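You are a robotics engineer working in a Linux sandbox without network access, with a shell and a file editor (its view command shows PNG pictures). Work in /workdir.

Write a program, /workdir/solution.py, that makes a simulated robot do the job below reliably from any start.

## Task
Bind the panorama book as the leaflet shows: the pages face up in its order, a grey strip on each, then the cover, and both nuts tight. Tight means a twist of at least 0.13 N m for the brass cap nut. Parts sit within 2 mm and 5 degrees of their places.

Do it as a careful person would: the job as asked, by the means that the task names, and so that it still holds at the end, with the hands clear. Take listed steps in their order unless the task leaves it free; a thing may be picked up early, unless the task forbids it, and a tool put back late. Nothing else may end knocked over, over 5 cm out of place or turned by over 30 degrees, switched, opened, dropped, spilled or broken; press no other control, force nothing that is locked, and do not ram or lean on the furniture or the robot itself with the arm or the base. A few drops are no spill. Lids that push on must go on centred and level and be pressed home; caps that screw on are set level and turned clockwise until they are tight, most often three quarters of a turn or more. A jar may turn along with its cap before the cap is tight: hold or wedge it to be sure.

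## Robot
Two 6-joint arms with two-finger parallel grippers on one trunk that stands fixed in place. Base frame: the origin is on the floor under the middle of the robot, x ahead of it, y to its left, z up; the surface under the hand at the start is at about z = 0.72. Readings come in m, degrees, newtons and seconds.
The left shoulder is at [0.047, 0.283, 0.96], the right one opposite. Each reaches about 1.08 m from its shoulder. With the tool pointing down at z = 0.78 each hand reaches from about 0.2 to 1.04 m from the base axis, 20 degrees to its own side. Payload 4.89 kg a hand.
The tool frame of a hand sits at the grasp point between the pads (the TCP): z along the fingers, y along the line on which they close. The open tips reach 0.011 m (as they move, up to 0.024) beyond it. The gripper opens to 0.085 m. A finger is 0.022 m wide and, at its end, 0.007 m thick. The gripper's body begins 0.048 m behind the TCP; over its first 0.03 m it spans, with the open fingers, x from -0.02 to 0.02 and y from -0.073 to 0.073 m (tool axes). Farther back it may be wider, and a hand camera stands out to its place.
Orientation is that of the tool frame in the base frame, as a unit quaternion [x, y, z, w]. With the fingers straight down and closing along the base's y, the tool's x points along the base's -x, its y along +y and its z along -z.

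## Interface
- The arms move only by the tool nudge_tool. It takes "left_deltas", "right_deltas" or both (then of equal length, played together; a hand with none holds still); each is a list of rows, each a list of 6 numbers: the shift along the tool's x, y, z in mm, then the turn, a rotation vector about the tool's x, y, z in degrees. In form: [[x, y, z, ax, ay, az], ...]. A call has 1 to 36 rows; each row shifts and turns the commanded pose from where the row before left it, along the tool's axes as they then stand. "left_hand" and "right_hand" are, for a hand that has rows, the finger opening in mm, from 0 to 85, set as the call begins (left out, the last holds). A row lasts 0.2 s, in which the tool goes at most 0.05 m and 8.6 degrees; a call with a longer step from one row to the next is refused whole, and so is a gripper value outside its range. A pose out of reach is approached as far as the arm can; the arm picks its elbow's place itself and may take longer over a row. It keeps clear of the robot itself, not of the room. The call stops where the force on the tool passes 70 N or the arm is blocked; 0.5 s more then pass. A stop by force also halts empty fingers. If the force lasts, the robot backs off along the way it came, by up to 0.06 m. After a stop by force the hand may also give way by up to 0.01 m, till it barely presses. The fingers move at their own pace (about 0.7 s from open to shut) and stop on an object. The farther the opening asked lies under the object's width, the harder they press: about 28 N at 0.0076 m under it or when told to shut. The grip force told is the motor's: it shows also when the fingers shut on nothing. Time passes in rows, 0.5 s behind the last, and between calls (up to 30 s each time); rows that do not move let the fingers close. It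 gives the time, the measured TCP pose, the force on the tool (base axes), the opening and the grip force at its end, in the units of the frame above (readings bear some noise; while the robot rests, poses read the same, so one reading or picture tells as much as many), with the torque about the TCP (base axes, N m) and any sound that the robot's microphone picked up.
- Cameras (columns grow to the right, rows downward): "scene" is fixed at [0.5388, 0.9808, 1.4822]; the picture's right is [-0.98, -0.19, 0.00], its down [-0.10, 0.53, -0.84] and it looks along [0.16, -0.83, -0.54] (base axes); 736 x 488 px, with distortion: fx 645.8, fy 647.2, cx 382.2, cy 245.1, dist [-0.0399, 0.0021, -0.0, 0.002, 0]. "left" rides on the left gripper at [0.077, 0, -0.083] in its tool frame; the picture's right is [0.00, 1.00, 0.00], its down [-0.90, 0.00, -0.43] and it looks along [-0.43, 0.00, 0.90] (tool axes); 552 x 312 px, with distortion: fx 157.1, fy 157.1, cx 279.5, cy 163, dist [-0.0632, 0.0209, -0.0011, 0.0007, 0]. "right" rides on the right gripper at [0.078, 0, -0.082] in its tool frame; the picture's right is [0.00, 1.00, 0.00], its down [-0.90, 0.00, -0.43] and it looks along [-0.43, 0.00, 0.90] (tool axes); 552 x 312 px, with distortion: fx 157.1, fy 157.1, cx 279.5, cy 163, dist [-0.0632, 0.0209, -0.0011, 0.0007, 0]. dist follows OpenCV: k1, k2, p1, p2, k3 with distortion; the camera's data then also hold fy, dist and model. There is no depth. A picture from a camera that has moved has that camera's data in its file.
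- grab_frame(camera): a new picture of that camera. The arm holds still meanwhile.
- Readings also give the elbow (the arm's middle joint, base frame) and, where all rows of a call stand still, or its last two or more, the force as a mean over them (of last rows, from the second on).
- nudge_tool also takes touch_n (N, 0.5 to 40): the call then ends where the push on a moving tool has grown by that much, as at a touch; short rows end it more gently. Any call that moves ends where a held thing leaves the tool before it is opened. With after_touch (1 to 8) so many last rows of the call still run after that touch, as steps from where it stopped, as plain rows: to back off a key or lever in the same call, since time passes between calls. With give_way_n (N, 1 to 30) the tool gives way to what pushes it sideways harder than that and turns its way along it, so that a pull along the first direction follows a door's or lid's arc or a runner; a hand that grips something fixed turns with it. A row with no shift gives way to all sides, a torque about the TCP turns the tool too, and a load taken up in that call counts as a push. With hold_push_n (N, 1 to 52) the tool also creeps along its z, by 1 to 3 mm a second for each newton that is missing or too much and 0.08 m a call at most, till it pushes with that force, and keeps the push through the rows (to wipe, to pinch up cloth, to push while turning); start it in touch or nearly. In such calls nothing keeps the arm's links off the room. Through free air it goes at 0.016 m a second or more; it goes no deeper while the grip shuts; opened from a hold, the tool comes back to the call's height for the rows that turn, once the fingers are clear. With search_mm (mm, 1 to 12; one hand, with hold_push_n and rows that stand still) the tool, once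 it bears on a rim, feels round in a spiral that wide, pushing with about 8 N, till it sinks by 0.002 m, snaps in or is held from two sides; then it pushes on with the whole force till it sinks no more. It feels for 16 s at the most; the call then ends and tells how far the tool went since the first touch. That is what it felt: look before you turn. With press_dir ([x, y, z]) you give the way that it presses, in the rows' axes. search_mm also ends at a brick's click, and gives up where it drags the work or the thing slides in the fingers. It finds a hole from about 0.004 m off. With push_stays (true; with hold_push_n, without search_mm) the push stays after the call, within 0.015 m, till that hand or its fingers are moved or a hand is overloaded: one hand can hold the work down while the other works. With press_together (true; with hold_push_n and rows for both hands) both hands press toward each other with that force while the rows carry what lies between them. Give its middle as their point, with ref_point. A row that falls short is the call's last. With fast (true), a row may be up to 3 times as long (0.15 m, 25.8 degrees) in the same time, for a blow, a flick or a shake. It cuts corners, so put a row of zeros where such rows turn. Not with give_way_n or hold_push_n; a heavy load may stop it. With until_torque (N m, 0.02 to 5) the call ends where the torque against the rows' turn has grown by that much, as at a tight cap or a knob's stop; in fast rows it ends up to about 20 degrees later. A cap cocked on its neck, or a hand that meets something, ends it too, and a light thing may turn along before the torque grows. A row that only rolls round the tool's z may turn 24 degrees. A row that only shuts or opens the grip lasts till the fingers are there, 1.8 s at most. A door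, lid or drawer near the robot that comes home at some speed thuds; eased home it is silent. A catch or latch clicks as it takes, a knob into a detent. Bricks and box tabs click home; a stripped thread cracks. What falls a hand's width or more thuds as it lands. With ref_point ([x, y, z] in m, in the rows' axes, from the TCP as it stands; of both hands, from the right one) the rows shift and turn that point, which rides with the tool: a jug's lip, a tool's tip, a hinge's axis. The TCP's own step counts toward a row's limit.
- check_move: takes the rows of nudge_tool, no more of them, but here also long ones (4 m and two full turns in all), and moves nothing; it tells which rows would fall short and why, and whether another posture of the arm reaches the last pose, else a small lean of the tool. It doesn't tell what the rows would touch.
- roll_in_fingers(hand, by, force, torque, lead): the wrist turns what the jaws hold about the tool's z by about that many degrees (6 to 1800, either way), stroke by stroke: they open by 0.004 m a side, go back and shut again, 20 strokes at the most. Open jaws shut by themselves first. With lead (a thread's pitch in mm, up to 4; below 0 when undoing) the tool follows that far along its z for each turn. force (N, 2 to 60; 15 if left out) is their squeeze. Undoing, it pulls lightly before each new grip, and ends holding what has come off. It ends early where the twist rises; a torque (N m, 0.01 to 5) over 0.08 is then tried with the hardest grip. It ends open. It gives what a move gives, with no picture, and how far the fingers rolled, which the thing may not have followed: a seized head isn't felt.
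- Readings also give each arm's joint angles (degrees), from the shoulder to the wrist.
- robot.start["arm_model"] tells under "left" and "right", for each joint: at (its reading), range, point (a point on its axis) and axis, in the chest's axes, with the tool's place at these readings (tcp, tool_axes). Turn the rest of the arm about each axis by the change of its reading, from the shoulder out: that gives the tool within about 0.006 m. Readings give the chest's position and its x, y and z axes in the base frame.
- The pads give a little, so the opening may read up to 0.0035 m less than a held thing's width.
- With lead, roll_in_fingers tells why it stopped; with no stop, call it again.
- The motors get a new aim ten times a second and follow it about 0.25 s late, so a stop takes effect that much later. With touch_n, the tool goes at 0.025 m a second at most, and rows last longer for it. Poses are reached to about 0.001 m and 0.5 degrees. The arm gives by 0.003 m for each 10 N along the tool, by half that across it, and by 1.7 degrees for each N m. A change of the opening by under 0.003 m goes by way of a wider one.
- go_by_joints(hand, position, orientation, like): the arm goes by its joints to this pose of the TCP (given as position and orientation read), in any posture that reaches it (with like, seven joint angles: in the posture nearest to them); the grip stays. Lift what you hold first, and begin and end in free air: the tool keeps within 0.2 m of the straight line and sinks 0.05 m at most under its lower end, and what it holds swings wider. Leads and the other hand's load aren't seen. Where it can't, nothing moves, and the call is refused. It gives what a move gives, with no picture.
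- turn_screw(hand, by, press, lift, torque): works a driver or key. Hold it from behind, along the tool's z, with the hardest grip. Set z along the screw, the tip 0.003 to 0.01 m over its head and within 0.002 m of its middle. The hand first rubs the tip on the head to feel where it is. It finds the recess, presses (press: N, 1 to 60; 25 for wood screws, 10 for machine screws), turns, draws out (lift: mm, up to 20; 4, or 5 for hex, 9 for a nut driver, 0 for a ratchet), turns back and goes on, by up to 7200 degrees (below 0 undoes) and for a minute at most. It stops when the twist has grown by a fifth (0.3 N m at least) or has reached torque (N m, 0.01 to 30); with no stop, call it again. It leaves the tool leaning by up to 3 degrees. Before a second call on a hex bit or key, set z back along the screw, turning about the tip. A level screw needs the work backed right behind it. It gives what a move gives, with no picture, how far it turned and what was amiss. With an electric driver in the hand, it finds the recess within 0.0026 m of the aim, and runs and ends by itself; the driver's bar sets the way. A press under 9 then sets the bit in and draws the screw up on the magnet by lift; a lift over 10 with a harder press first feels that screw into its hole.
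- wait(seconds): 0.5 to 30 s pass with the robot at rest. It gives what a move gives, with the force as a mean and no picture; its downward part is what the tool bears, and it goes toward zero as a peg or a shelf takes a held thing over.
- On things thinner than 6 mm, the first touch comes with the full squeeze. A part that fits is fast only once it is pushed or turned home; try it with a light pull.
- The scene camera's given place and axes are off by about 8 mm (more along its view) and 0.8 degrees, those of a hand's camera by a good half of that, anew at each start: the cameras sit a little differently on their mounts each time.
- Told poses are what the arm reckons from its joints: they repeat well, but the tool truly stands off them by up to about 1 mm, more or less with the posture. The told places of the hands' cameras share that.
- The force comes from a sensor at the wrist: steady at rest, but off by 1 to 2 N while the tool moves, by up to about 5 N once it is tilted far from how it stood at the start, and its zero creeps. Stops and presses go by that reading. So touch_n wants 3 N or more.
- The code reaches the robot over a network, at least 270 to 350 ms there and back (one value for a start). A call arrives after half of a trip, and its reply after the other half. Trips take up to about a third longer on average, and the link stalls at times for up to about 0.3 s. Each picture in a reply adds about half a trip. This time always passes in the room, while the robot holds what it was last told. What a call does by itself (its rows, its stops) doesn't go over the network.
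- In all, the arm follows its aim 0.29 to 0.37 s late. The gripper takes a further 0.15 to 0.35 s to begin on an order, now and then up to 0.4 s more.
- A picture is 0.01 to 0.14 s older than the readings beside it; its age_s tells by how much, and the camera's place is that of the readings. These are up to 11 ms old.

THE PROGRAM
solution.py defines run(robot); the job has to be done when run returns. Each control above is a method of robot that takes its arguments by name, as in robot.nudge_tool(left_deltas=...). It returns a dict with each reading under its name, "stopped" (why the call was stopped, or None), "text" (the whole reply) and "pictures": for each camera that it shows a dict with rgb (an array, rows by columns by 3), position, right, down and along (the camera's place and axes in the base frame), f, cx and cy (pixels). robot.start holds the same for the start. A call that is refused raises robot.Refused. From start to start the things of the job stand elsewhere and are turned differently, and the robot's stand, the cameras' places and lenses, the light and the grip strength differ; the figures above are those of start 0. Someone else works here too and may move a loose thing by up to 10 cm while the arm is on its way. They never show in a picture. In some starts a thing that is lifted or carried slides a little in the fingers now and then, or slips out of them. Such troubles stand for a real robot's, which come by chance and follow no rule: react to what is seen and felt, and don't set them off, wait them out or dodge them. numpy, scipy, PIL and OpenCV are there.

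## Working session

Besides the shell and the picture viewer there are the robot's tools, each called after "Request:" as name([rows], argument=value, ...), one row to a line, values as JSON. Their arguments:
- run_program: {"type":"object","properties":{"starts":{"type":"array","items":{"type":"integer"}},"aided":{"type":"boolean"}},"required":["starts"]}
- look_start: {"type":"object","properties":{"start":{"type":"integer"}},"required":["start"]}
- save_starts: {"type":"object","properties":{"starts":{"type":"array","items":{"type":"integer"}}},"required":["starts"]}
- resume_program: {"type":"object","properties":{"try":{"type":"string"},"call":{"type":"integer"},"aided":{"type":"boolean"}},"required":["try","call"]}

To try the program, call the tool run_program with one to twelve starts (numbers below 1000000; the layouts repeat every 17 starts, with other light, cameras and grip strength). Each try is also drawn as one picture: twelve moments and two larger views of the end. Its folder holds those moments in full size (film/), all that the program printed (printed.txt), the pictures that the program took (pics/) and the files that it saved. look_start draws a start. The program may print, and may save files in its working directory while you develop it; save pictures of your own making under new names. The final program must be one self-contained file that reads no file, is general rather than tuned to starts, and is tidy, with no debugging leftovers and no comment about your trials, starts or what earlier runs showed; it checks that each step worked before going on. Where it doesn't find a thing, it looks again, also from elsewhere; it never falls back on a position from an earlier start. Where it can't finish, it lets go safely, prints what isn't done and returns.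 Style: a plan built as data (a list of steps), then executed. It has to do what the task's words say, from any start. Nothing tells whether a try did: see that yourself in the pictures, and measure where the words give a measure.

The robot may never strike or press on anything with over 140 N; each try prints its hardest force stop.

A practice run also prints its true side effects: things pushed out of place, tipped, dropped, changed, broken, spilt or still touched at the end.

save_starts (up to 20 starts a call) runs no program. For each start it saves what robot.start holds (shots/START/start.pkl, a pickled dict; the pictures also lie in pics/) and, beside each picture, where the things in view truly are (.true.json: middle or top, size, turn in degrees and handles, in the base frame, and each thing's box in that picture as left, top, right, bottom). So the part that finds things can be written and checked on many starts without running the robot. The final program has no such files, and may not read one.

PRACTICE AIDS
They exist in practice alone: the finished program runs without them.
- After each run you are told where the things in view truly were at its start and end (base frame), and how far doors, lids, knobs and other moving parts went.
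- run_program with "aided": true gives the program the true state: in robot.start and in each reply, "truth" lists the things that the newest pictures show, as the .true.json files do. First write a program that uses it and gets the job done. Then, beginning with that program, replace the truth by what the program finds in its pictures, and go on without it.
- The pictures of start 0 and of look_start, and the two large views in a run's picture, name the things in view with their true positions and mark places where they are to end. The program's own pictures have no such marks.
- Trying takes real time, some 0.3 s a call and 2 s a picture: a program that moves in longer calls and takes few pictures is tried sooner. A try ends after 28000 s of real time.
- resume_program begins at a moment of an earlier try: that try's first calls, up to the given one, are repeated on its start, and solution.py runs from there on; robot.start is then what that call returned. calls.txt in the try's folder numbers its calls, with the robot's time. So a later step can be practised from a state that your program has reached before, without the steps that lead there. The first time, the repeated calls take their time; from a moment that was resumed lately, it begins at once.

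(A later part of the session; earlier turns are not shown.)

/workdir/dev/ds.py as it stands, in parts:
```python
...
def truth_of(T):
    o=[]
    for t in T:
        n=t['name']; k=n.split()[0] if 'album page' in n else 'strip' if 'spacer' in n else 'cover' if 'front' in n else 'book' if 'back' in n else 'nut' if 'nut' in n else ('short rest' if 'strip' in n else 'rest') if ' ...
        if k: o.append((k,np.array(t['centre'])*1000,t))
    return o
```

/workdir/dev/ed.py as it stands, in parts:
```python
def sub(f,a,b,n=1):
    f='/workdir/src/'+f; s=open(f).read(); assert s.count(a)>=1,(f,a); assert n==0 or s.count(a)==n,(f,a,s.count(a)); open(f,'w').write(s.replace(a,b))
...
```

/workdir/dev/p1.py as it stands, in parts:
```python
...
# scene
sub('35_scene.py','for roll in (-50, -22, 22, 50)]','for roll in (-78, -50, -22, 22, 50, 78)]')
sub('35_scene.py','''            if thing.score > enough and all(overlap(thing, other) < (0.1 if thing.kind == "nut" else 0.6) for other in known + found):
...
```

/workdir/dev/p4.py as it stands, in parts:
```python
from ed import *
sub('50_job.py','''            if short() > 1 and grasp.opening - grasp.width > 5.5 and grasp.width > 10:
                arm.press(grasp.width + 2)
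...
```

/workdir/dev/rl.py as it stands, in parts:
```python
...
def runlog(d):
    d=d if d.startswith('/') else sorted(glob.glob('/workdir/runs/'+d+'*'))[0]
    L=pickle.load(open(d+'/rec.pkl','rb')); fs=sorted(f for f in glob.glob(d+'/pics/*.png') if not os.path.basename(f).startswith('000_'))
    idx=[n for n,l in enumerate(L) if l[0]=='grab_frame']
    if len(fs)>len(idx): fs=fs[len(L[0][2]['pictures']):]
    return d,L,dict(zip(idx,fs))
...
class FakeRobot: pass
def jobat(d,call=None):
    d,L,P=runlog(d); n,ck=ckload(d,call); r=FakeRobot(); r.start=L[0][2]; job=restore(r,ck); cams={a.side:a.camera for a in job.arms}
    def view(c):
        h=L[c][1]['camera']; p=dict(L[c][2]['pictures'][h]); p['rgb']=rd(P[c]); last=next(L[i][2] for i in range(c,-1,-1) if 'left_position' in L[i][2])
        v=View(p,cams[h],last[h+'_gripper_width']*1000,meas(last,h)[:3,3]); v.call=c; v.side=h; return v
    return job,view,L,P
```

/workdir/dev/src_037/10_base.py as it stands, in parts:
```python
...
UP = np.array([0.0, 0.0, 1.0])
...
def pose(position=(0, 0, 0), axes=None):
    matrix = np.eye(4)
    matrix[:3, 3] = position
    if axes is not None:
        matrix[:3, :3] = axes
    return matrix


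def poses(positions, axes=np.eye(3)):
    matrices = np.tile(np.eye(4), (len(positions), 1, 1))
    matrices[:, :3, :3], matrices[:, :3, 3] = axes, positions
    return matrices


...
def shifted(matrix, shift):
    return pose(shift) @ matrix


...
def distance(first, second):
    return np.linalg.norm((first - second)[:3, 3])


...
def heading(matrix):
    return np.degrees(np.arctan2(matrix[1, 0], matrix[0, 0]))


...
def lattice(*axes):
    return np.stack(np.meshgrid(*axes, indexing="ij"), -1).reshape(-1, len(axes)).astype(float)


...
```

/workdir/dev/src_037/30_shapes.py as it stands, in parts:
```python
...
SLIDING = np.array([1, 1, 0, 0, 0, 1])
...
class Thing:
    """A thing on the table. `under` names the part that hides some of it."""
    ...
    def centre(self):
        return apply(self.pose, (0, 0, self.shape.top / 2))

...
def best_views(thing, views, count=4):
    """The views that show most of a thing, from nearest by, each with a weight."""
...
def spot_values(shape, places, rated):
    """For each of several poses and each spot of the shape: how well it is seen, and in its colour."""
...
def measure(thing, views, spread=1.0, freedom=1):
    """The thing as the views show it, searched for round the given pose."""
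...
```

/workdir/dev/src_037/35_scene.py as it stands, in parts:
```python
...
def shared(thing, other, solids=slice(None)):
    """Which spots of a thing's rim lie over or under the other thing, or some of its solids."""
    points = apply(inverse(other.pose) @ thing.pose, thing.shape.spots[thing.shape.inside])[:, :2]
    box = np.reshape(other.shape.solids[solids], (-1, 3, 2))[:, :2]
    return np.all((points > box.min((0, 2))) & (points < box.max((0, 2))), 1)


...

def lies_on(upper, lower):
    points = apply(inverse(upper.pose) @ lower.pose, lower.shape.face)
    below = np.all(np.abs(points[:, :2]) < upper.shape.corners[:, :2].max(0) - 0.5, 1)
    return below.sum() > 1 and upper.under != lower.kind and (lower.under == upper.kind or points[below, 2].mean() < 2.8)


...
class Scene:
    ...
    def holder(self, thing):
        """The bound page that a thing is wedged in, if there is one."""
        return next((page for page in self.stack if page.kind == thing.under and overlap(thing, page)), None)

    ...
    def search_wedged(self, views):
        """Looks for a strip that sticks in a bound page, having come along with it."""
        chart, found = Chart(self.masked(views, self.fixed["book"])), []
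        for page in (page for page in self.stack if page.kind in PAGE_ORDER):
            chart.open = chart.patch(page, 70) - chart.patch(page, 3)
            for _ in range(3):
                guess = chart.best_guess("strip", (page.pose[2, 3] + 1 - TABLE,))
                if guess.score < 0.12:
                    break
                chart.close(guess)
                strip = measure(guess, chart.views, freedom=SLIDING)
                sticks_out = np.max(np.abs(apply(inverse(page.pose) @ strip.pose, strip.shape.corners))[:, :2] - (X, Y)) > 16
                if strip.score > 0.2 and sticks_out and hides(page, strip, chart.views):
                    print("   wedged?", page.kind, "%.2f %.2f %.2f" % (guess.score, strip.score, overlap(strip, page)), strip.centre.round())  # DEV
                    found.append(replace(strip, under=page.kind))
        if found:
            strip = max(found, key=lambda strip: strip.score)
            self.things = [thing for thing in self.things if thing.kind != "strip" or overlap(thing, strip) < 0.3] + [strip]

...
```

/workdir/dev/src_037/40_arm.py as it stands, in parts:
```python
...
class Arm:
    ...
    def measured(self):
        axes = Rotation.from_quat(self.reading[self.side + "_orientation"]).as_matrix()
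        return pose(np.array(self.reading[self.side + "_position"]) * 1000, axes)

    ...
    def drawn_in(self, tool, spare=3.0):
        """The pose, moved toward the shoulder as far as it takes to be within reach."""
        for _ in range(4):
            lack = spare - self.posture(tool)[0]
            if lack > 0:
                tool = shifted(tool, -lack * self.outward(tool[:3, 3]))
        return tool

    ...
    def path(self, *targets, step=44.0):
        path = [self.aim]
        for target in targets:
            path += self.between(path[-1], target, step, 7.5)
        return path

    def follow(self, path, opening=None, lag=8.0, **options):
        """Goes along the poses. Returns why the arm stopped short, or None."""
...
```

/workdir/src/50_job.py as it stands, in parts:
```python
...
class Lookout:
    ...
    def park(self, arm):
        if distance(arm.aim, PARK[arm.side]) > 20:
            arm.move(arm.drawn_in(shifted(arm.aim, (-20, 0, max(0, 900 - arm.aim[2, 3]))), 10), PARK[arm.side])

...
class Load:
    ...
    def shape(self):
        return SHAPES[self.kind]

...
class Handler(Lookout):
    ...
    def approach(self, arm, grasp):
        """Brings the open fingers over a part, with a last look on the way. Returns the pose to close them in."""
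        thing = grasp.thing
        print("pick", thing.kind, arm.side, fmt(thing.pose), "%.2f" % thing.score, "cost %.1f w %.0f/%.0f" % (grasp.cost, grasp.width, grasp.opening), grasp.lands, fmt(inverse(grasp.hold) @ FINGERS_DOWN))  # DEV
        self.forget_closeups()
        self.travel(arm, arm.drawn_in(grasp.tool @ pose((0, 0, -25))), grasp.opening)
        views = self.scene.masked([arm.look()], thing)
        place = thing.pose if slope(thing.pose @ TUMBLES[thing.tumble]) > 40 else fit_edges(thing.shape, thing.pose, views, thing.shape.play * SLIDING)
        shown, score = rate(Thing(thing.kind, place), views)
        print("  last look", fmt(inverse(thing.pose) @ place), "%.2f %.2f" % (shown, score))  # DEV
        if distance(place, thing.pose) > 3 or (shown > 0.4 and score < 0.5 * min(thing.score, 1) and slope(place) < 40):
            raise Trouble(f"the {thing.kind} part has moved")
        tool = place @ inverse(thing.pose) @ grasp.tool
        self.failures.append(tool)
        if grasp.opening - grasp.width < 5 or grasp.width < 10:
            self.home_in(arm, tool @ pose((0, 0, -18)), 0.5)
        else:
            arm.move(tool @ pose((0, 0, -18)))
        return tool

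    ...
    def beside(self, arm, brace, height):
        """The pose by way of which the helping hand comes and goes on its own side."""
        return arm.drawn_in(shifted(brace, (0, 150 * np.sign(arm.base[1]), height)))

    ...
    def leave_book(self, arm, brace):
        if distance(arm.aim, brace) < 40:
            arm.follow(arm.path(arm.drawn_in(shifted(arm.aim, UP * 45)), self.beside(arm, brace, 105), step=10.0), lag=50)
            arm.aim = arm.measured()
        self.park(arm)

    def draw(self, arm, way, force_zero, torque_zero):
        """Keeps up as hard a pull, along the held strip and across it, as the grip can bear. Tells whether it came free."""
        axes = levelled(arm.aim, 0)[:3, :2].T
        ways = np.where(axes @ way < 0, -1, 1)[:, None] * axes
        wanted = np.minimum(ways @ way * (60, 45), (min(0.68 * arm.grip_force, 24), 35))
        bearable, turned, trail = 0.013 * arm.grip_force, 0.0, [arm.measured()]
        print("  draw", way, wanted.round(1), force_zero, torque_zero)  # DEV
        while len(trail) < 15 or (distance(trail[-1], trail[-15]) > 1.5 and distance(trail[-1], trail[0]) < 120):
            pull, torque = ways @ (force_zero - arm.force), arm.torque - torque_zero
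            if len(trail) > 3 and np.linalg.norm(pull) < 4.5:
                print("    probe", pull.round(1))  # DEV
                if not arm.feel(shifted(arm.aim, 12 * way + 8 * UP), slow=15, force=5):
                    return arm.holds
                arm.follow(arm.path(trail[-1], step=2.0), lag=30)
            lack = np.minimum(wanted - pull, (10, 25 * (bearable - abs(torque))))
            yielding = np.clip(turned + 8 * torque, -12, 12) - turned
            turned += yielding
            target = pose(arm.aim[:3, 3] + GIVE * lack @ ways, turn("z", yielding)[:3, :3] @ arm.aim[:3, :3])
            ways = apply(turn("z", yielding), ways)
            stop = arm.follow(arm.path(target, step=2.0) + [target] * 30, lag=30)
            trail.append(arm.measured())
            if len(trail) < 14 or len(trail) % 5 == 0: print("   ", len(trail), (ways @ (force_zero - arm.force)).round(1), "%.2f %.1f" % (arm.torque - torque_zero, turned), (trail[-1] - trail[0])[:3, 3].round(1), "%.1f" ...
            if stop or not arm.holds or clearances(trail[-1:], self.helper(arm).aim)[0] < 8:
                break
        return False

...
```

View /workdir/v/a.png

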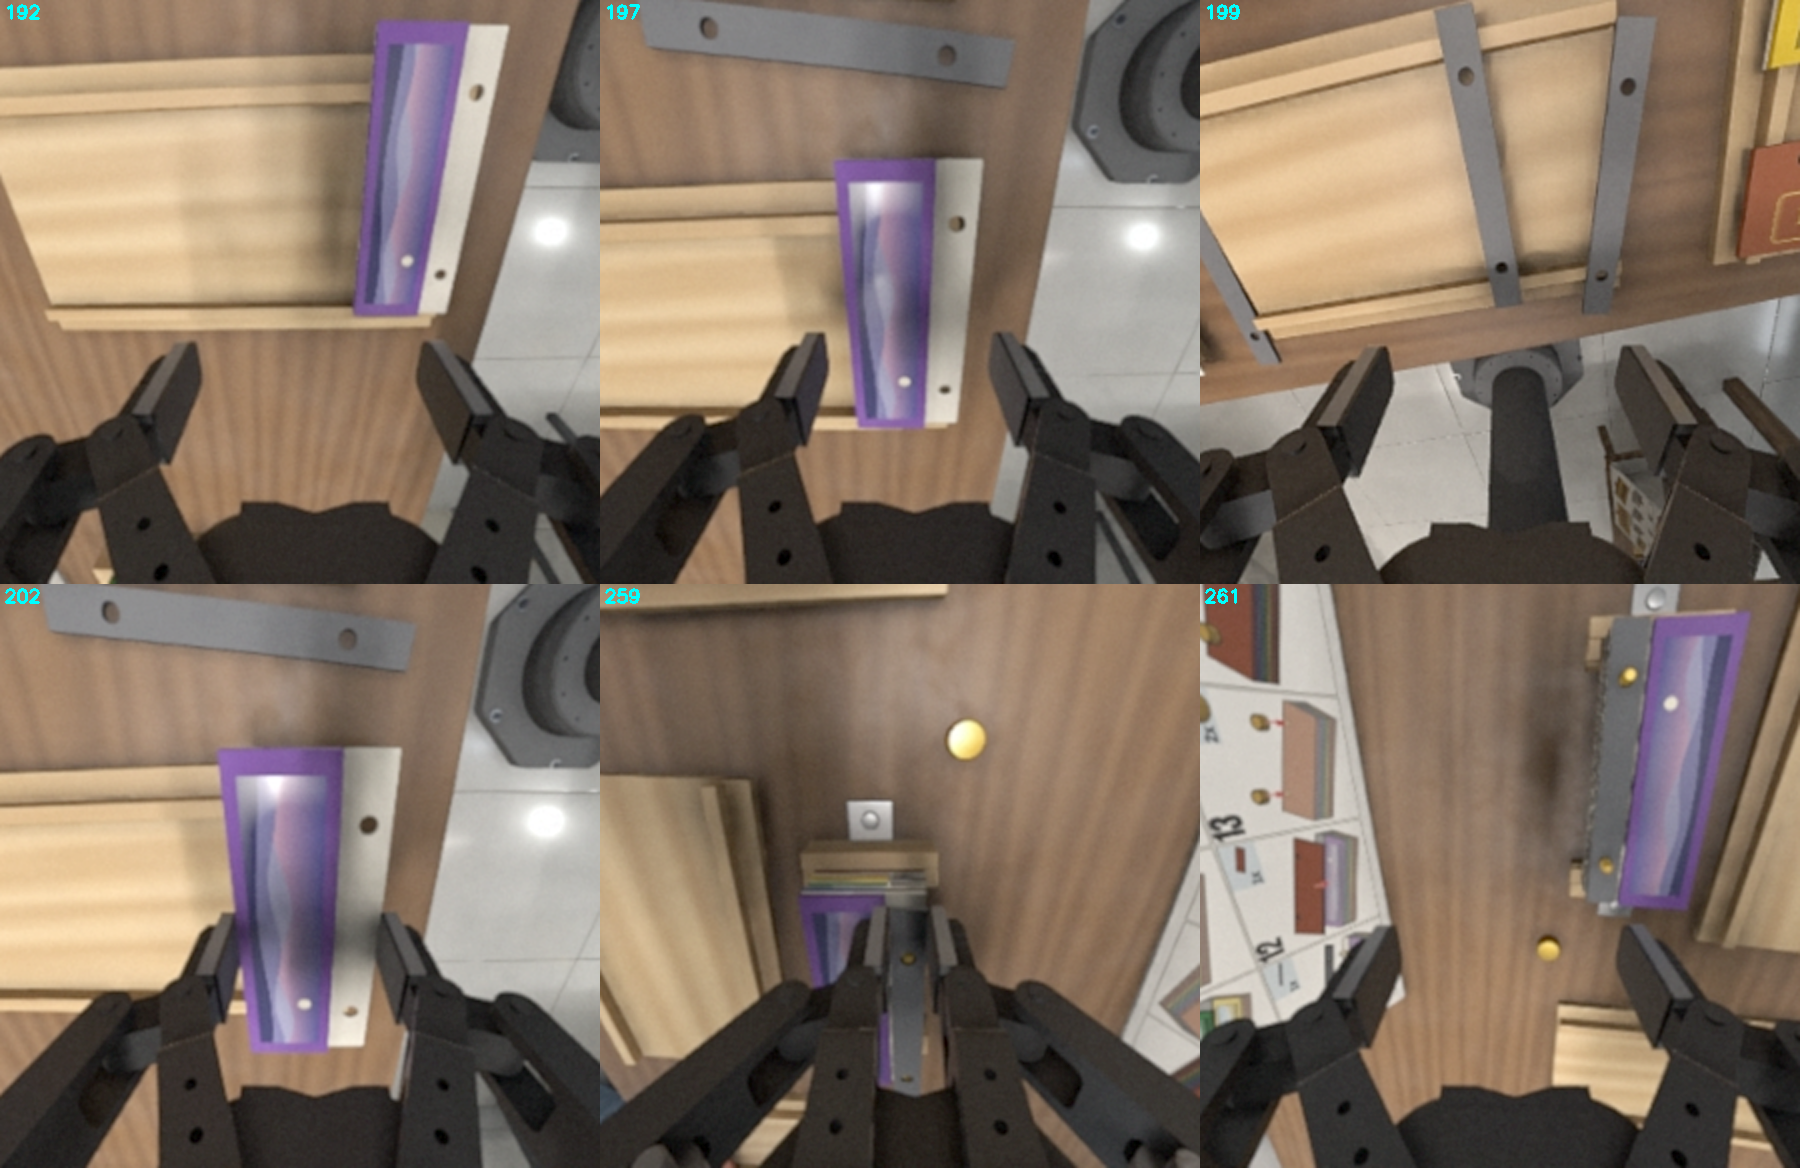

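```bash
cd /workdir/dev; sed -i "s|fs=sorted(f for f in glob.glob(d+'/pics/\*.png') if not os.path.basename(f).startswith('000_'))|fs=sorted((f for f in glob.glob(d+'/pics/*.png') if not os.path.basename(f).startswith('000_')),key=lambda f:int(os.path.basename(f).split('_')[0]))|" rl.py; python3 rl.py full 037_start83 198 200 202 204 259 261; cat t41.py; python3 rl.py calls 037_start83 196 204 | cut -c1-120
```

```text
from rl import *
run,call=sys.argv[1].split(':'); job,view,L,P=jobat(run,int(call))
cs=[i for i in P if i<=int(call)][-2:]; V=[view(i) for i in cs]
x=np.array(eval(sys.argv[2])); t=min(job.scene.of_kind('strip'),key=lambda t:np.linalg.norm(t.centre[:2]-x))
job.scene.things=[o for o in job.scene.things if o.kind!='strip' or o is t]
t=job.scene.review(t,V); print(fmt(t.pose),t.score,[(o.kind,fmt(o.pose)) for o in job.scene.everything if apart(o,t)<150 and o not in job.scene.stack])
relief=job.relief(t); t0=time.time(); S=list(job.slides(t,relief)); print('slides',[s.round().tolist()[:2] for s in S][:12])
for m in sorted(job.moves(t,job.way_in),key=lambda m:m.cost): print(m.arm.side,'%.1f'%m.cost,'grasp w%.0f/%.0f'%(m.grasp.width,m.grasp.opening) if m.grasp else ('rub' if m.rubs else 'shove',m.shift.round()),fmt(inverse(t.pose)@m.tool@pose((0,0,24))@FINGERS_DOWN))
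print('%.1fs'%(time.time()-t0))
if len(sys.argv)>3:
    H=relief.maps[0]; c=(t.centre[:2]-Relief.ORIGIN).astype(int); H=H[c[0]-170:c[0]+170,c[1]-220:c[1]+220]; im=cv2.applyColorMap(np.clip((H-720)*5,0,255).astype(np.uint8),cv2.COLORMAP_VIRIDIS)[:,:,::-1].copy()
    q=apply(t.pose,t.shape.corners)[:,:2]-Relief.ORIGIN-(c-(170,220)); cv2.polylines(im,[cv2.convexHull(q[:,::-1].astype(np.int32))],True,(255,255,255)); save('a',cv2.resize(im[::-1,::-1],None,fx=2,fy=2,interpolation=0))
196 nudge l 28 [  34.1   46.   -22.6    2.    -0.4 -180.1] {'left_hand': 85.0} t446.6 [778.4   5.4 824.5] w85.1 g0 [-0.5
197 look left
198 nudge l 6 [   0.  -110.2    0.    -0.1   -0.1   -0.1] {'left_hand': 85.0} t449.5 [888.    6.7 832.7] w85.1 g0 [-1.4,
199 look left
200 nudge l 36 [ 28.5 -19.   -3.6   0.2   1.7 255.4] {'left_hand': 85.0} t458.5 [791.9   7.2 832.4] w85.1 g0 [0.4, 0.3, 
201 nudge l 4 [-5.4 -1.1  0.   0.2 -0.2 14.6] {'left_hand': 85.0} t460.3 [786.4   7.1 832.3] w85.1 g0 [0.2, -0.3, 0.6] 
202 look left
203 nudge l 6 [ -0.  110.3   0.    0.1  -0.    0. ] {'left_hand': 85.0} t463.2 [ 787.5 -104.   832.2] w85.1 g0 [-0.4, 0.
204 look left
```

View /workdir/v/a.png

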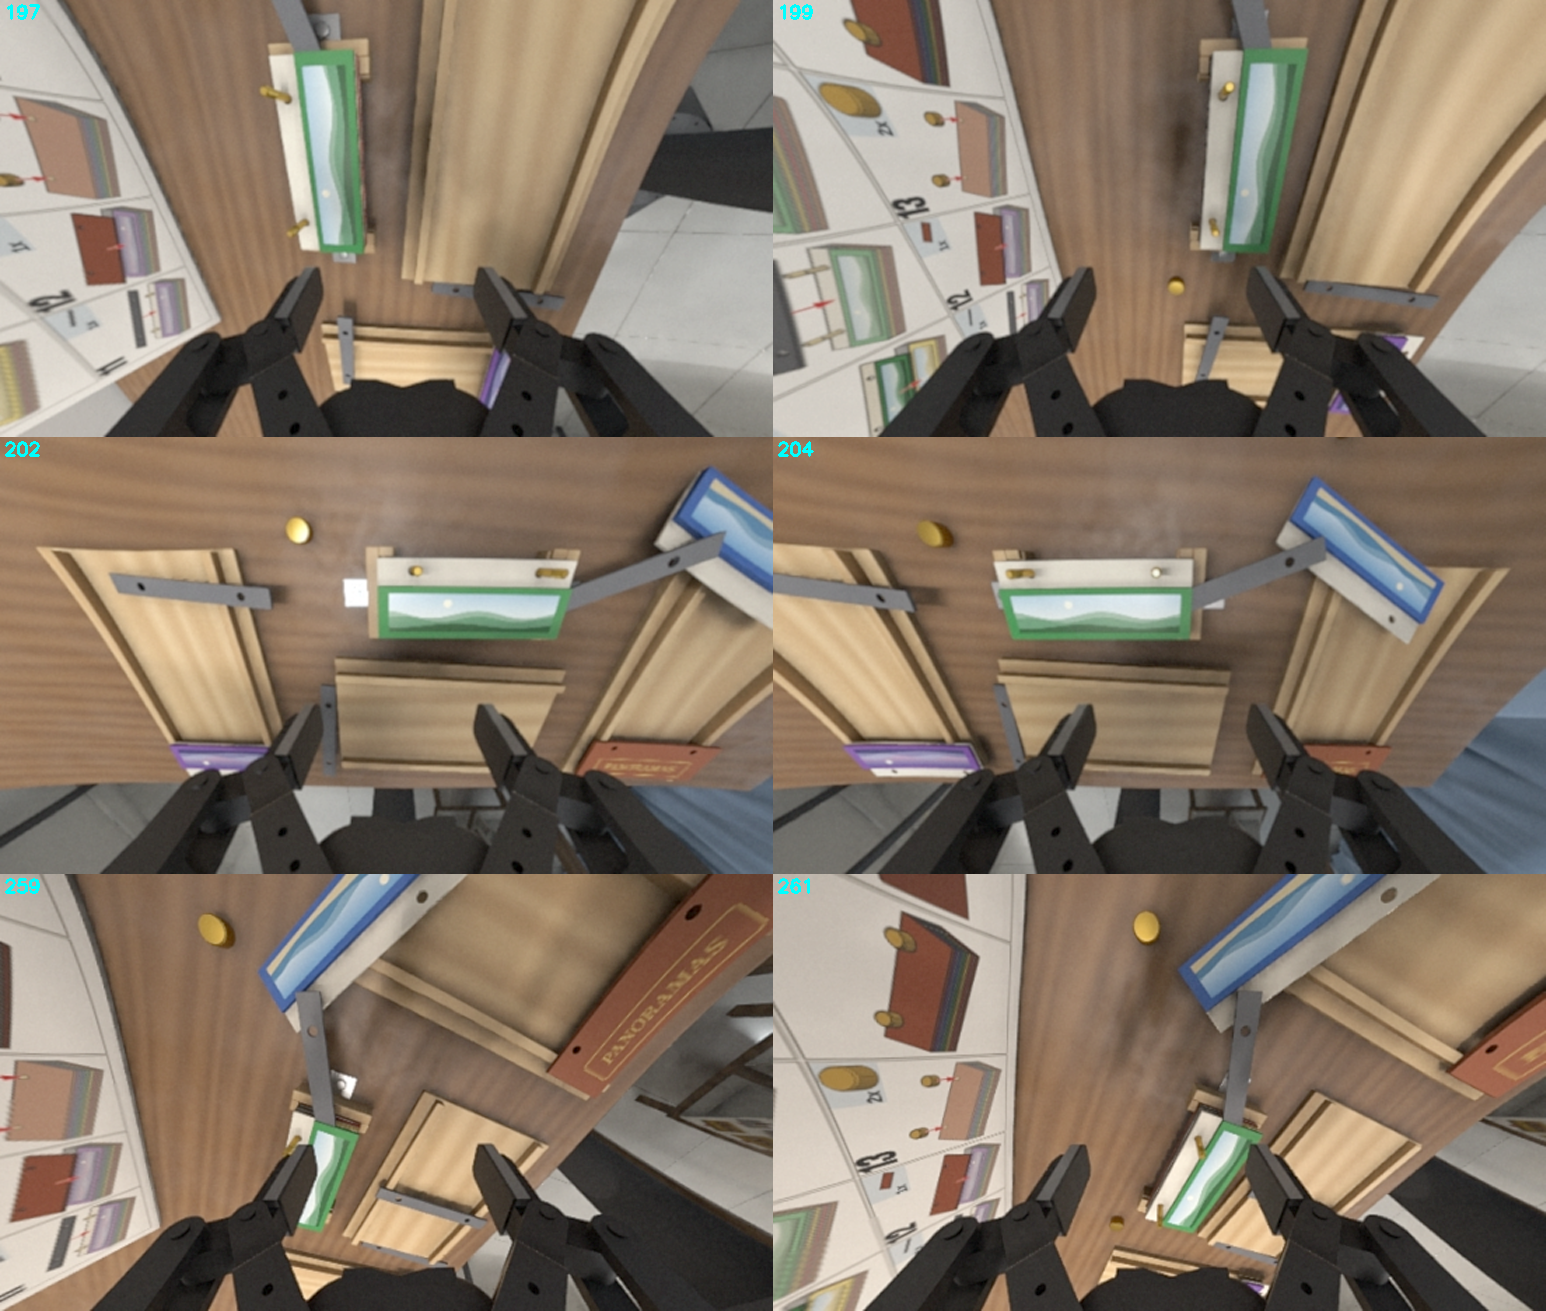

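```bash
cd /workdir; sed -n 150,276p src/30_shapes.py
```

```text
    tumble: int = 0

    @property
    def shape(self):
        return SHAPES[self.kind]

    @property
    def centre(self):
        return apply(self.pose, (0, 0, self.shape.top / 2))

    def seen_by(self, camera):
        return any(view.camera is camera for view in self.closeups)


# ------------------------------------------------------------------------- finding the things

def best_views(thing, views, count=4):
    """The views that show most of a thing, from nearest by, each with a weight."""
    points = apply(thing.pose, thing.shape.points)
    rated = []
    for view in views:
        shown = sample(view.clear, view.project(points)[None]).mean()
        sight = view.pose[:3, 3] - points.mean(0)
        if shown > 0.3 and np.hypot(*sight[:2]) < 60 + 1.3 * sight[2]:
            rated.append((shown * sight[2] / np.linalg.norm(sight) ** 2, view))
    return sorted(rated, key=lambda pair: -pair[0])[:count]


def spot_values(shape, places, rated):
    """For each of several poses and each spot of the shape: how well it is seen, and in its colour."""
    steepness = np.interp(places[:, 2, 1], (-0.85, -0.55, 0.55, 0.85), (-1, 0, 0, 1))
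    spots = shape.spots + steepness[:, None, None] * shape.spot_dodge
    points = spots @ places[:, :3, :3].transpose(0, 2, 1) + places[:, None, :3, 3]
    seen = coloured = 0.0
    for weight, view in rated:
        pixels = view.project(points)
        shown = weight * sample(view.clear, pixels)
        seen, coloured = seen + shown, coloured + shown * view.colour_at(pixels, shape.spot_layer)
    return seen / rated[0][0], coloured / (seen + 0.02 * rated[0][0])


def rate(thing, views):
    """How much of the thing the views can show, and how well that matches (1 at best)."""
    rated = best_views(thing, views)
    if not rated:
        return 0.0, 0.0
    shape = thing.shape
    seen, values = (row[0] for row in spot_values(shape, thing.pose[None], rated))
    shown = np.mean(seen[shape.inside] > 0.3)
    return shown, values @ shape.spot_weight / max(shown, 0.5)


def settle(thing, views, play, rounds=10):
    """Moves a thing to where its colours match best, by random search."""
    rated, shape = best_views(thing, views), thing.shape
    if not rated:
        return thing
    chance = np.random.default_rng(0)
    mean = np.zeros(6)
    for _ in range(rounds):
        trials = mean + play * np.r_[np.zeros((1, 6)), chance.normal(size=(59, 6))]
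        places = thing.pose @ poses(trials[:, :3], Rotation.from_rotvec(trials[:, 3:]).as_matrix())
        lowest = (places[:, 2, :3] @ shape.corners.T).min(1) + places[:, 2, 3]
        scores = spot_values(shape, places, rated)[1] @ shape.spot_weight - 0.03 * np.maximum(0, TABLE - 1 - lowest)
        elite = trials[np.argsort(-scores)[:10]]
        play = 0.45 * play + 0.55 * np.sqrt(np.mean((elite - (mean + elite.mean(0)) / 2) ** 2, 0))
        mean = elite.mean(0)
    return Thing(thing.kind, thing.pose @ twist(mean))


def find_edges(shape, place, view, reach):
    """Points of the shape's outline, where the picture shows them, their normals and weights."""
    points, outward = shape.outline(place, view)
    places, normals = edge_normals(lambda p: view.project(apply(place, p)), points, shape.along, outward)
    steps = np.arange(-reach - 2, reach + 2.01, 0.5)
    pixels = places[:, None] + steps[:, None] * normals[:, None]
    shades = sample(view.rgb, pixels, cv2.INTER_CUBIC)
    shades /= shades.mean(1, keepdims=True) + 4
    change = np.linalg.norm((shades[:, 6:-2] - shades[:, 2:-6]) @ OPPONENTS, axis=2)
    colour = view.colour_at(pixels, shape.layer[:, None])
    ending = np.where(shape.rim[:, None], np.maximum(colour[:, :-8] - colour[:, 8:], 0), 0.7)
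    nearness = np.exp(-0.5 * (steps[4:-4] / reach) ** 2)
    best = (np.sqrt(change) * ending * nearness).argmax(1)
    rows = np.arange(len(best))
    found = peak(change * (np.abs(np.arange(change.shape[1]) - best[:, None]) <= 2))
    weights = ending[rows, best] * np.minimum(change[rows, best] / 0.12, 1) * (np.abs(steps[4] + 0.5 * found) < reach - 0.4)
    places = places + (steps[4] + 0.5 * found)[:, None] * normals
    weights *= sample(view.clear, places[None])[0] > 0.99
    keep = weights > 0.2
    return points[keep], places[keep], normals[keep], weights[keep]


def fit_edges(shape, place, views, play=None, reaches=(4, 2.5, 2)):
    """The pose, near the given one, at which the shape's edges lie on those in the pictures."""
    play = shape.play if play is None else play
    state = np.zeros(6)
    for reach in reaches:
        found = [(view, *find_edges(shape, place @ twist(state * play), view, reach)) for view in views]

        def misfit(x):
            moved = place @ twist(x * play)
            gaps = [weights * tamed(np.sum((view.project(apply(moved, points)) - places) * normals, 1) / (0.25 * reach))
                    for view, points, places, normals, weights in found]
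            return np.hstack([gap * np.sqrt(25 / max(len(gap), 25)) for gap in gaps] + [x / 2])

        state = least_squares(misfit, state, max_nfev=12).x
    return place @ twist(state * play)


def edges_met(shape, place, view):
    """How many of the shape's edge points lie right on an edge in the picture."""
    points, places, normals, weights = find_edges(shape, place, view, 2)
    return weights @ np.exp(-(np.sum((view.project(apply(place, points)) - places) * normals, 1) / 0.6) ** 2)


def measure(thing, views, spread=1.0, freedom=1):
    """The thing as the views show it, searched for round the given pose."""
    shape = thing.shape
    if spread:
        thing = settle(thing, views, shape.play * freedom * spread)
    chosen = [view for _, view in best_views(thing, views)]
    place = fit_edges(shape, thing.pose, chosen, shape.play * freedom)
    if shape.play[3] and apply(place, shape.corners * (1, 1, 0))[:, 2].max() < TABLE + 4:
        place = fit_edges(shape, levelled(place, TABLE), chosen, shape.play * SLIDING)
    thing = Thing(thing.kind, place)
    thing.score = rate(thing, views)[1]
    return thing
```

```bash
cd /workdir/dev; cat > /tmp/e2.py <<'EOF'
from ed import *
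sub('35_scene.py', '''def lies_on(upper, lower):
''', '''def slid_along(strip, page, views):
    """The strip, slid along its length till it covers most grey and least else outside the page that hides part of it."""
    places, rated = strip.pose @ poses(lattice(range(-60, 61, 2), [0], [0])), best_views(strip, views)
    if not rated:
        return strip
    seen, grey = (values[:, strip.shape.inside] for values in spot_values(strip.shape, places, rated))
    outside = ~np.array([shared(Thing("strip", place), page) for place in places])
    best = np.argmax(np.sum((seen > 0.3) * outside * (grey - 0.4), 1))
    return measure(Thing("strip", places[best]), views, 0, SLIDING)


def lies_on(upper, lower):
''')
sub('35_scene.py', '''                strip = measure(guess, chart.views, freedom=SLIDING)
''', '''                strip = slid_along(measure(guess, chart.views, freedom=SLIDING), page, chart.views)
''')
sub('50_job.py', '''        if distance(place, thing.pose) > 3 or (''', '''        if distance(place, thing.pose) > (6 if thing.under else 3) or (''')
sub('50_job.py', '''        while len(trail) < 15 or (distance(trail[-1], trail[-15]) > 1.5 and distance(trail[-1], trail[0]) < 120):
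''', '''        while len(trail) < 15 or (len(trail) < 90 and distance(trail[-1], trail[-15]) > 1.5 and distance(trail[-1], trail[0]) < 120):
''')
sub('50_job.py', '''        if distance(arm.aim, brace) < 40:
            arm.follow(arm.path(arm.drawn_in(shifted(arm.aim, UP * 45)), self.beside(arm, brace, 105), step=10.0), lag=50)
            arm.aim = arm.measured()
        self.park(arm)
''', '''        """Eases the push off, lets the book settle, and only then goes up and away."""
        if distance(arm.aim, brace) < 40:
            eased = arm.drawn_in(shifted(arm.aim, UP * 23))
            arm.follow(arm.path(eased, step=2.0) + [eased] * 15, lag=50)
            arm.aim = arm.measured()
            arm.follow(arm.path(arm.drawn_in(shifted(brace, UP * 30)), self.beside(arm, brace, 85), step=10.0), lag=50)
            arm.aim = arm.measured()
        self.park(arm)
''')
EOF
PYTHONPATH=. python3 /tmp/e2.py; cd ..; python3 dev/mk.py; cd dev; cat > t44.py <<'EOF'
from rl import *
import io,contextlib
for a in sys.argv[1:]:
    run,call,n=(a.split(':')+['2'])[:3]; job,view,L,P=jobat(run,int(call))
    cs=[i for i in P if i<=int(call)][-int(n):]; V=[view(i) for i in cs]
    job.scene.things=[t for t in job.scene.things if not job.scene.holder(t)]
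    buf=io.StringIO()
    with contextlib.redirect_stdout(buf): job.scene.search_wedged(V)
    F=[t for t in job.scene.things if job.scene.holder(t)]
    bk=job.scene.fixed['book'].pose[:3,3]
    T=[(x.round().astype(int).tolist(),round(t['yaw'])) for k,x,t in truth_of(L[cs[-1]][2].get('truth') or []) if k=='strip' and x[2]>742 and 6<np.linalg.norm(x[:2]-bk[:2]-(20,0))<150]
    print(a,[(t.under,t.centre.round().astype(int).tolist(),round(heading(t.pose)),round(t.score,2)) for t in F],'truth',T,flush=True)
EOF
(python3 t44.py 037_start83:204:4 037_start83:261 037_start83:772 037_start83:881 037_start66:207:4 037_start66:244 037_start85:217:4 037_start85:222 037_start85:279 037_start85:345 037_start69:187:4 037_start72:150:4 > /tmp/a.txt 2>&1 &  python3 t44.py 037_start75:149:4 037_start75:154 037_start75:197 037_start75:333:4 037_start75:393:4 037_start81:210:4 037_start81:215 037_start81:260 037_start81:276 037_start81:355:4 037_start83:997:4 037_start83:1062:4 > /tmp/b.txt 2>&1; wait); cat /tmp/a.txt /tmp/b.txt
```

```text
037_start83:204:4 [('green', [850, -143, 754], 112, np.float64(0.65))] truth [([850, -144, 753], 112)]
037_start83:261 [('green', [851, -144, 754], 112, np.float64(0.58))] truth [([850, -144, 753], 112)]
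037_start83:772 [('green', [787, -137, 754], 43, np.float64(0.62))] truth [([786, -137, 753], 43)]
037_start83:881 [('yellow', [765, -134, 749], 30, np.float64(0.69))] truth [([764, -133, 752], 31)]
037_start66:207:4 [('yellow', [850, -148, 748], 113, np.float64(0.63))] truth [([851, -145, 753], 112)]
037_start66:244 [('green', [851, -145, 755], 112, np.float64(0.56))] truth [([851, -145, 754], 112)]
037_start85:217:4 [('green', [827, -76, 752], 132, np.float64(0.61))] truth [([827, -77, 755], 132)]
037_start85:222 [('green', [827, -76, 752], 132, np.float64(0.6))] truth [([827, -77, 755], 132)]
037_start85:279 [('green', [836, -96, 752], 145, np.float64(0.65))] truth [([836, -96, 755], 145)]
037_start85:345 [('green', [834, -112, 752], 131, np.float64(0.6))] truth [([834, -112, 754], 131)]
037_start69:187:4 [] truth []
037_start72:150:4 [] truth []
037_start75:149:4 [('yellow', [801, -5, 748], 105, np.float64(0.62))] truth [([802, -5, 749], -75)]
037_start75:154 [('yellow', [802, -4, 748], 105, np.float64(0.64))] truth [([802, -5, 749], -75)]
037_start75:197 [('yellow', [797, -4, 748], 108, np.float64(0.67))] truth [([798, -6, 750], -71)]
037_start75:333:4 [('yellow', [775, 5, 748], 123, np.float64(0.33))] truth []
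037_start75:393:4 [] truth []
037_start81:210:4 [('green', [766, -119, 754], 29, np.float64(0.7))] truth [([766, -119, 756], 29)]
037_start81:215 [('green', [765, -119, 754], 28, np.float64(0.62))] truth [([766, -119, 756], 29)]
037_start81:260 [('green', [754, -99, 754], 15, np.float64(0.58))] truth [([755, -99, 757], 16)]
037_start81:276 [('green', [754, -101, 754], 18, np.float64(0.57))] truth [([755, -99, 757], 16)]
037_start81:355:4 [] truth []
037_start83:997:4 [] truth []
037_start83:1062:4 [] truth []
```

```bash
cd /workdir/dev; cat > /tmp/cases.py <<'EOF'
import glob,re
out=[]
for d in sorted(glob.glob('/workdir/runs/037_start*')):
    st=re.findall(r'\[(\d+)\] == step (.*)',open(d+'/out.txt').read())
    for (a,n),(b,m) in zip(st,st[1:]):
        if n.split()[-1] in ('red','yellow','green','blue','purple'): out.append('%s:%s:4'%(d.split('/')[-1],b))
print(' '.join(out[0::2])); print(' '.join(out[1::2]))
EOF
python3 /tmp/cases.py > /tmp/c.txt; (python3 t44.py $(sed -n 1p /tmp/c.txt) > /tmp/a.txt 2>&1 & python3 t44.py $(sed -n 2p /tmp/c.txt) > /tmp/b.txt 2>&1; wait); cat /tmp/a.txt /tmp/b.txt | grep -v '\[\] truth \[\]'; cat /tmp/a.txt /tmp/b.txt | wc -l
```

```text
037_start75:333:4 [('yellow', [775, 5, 748], 123, np.float64(0.33))] truth []
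037_start77:307:4 [('red', [852, 51, 743], 81, np.float64(0.36))] truth []
037_start83:204:4 [('green', [850, -143, 754], 112, np.float64(0.65))] truth [([850, -144, 753], 112)]
037_start63:163:4 [('red', [748, -87, 742], 174, np.float64(0.39))] truth []
037_start66:207:4 [('yellow', [850, -148, 748], 113, np.float64(0.63))] truth [([851, -145, 753], 112)]
037_start75:149:4 [('yellow', [801, -5, 748], 105, np.float64(0.62))] truth [([802, -5, 749], -75)]
037_start77:236:4 [('red', [858, 75, 743], 82, np.float64(0.52))] truth []
037_start81:210:4 [('green', [766, -119, 754], 29, np.float64(0.7))] truth [([766, -119, 756], 29)]
037_start85:217:4 [('green', [827, -76, 752], 132, np.float64(0.61))] truth [([827, -77, 755], 132)]
58
```

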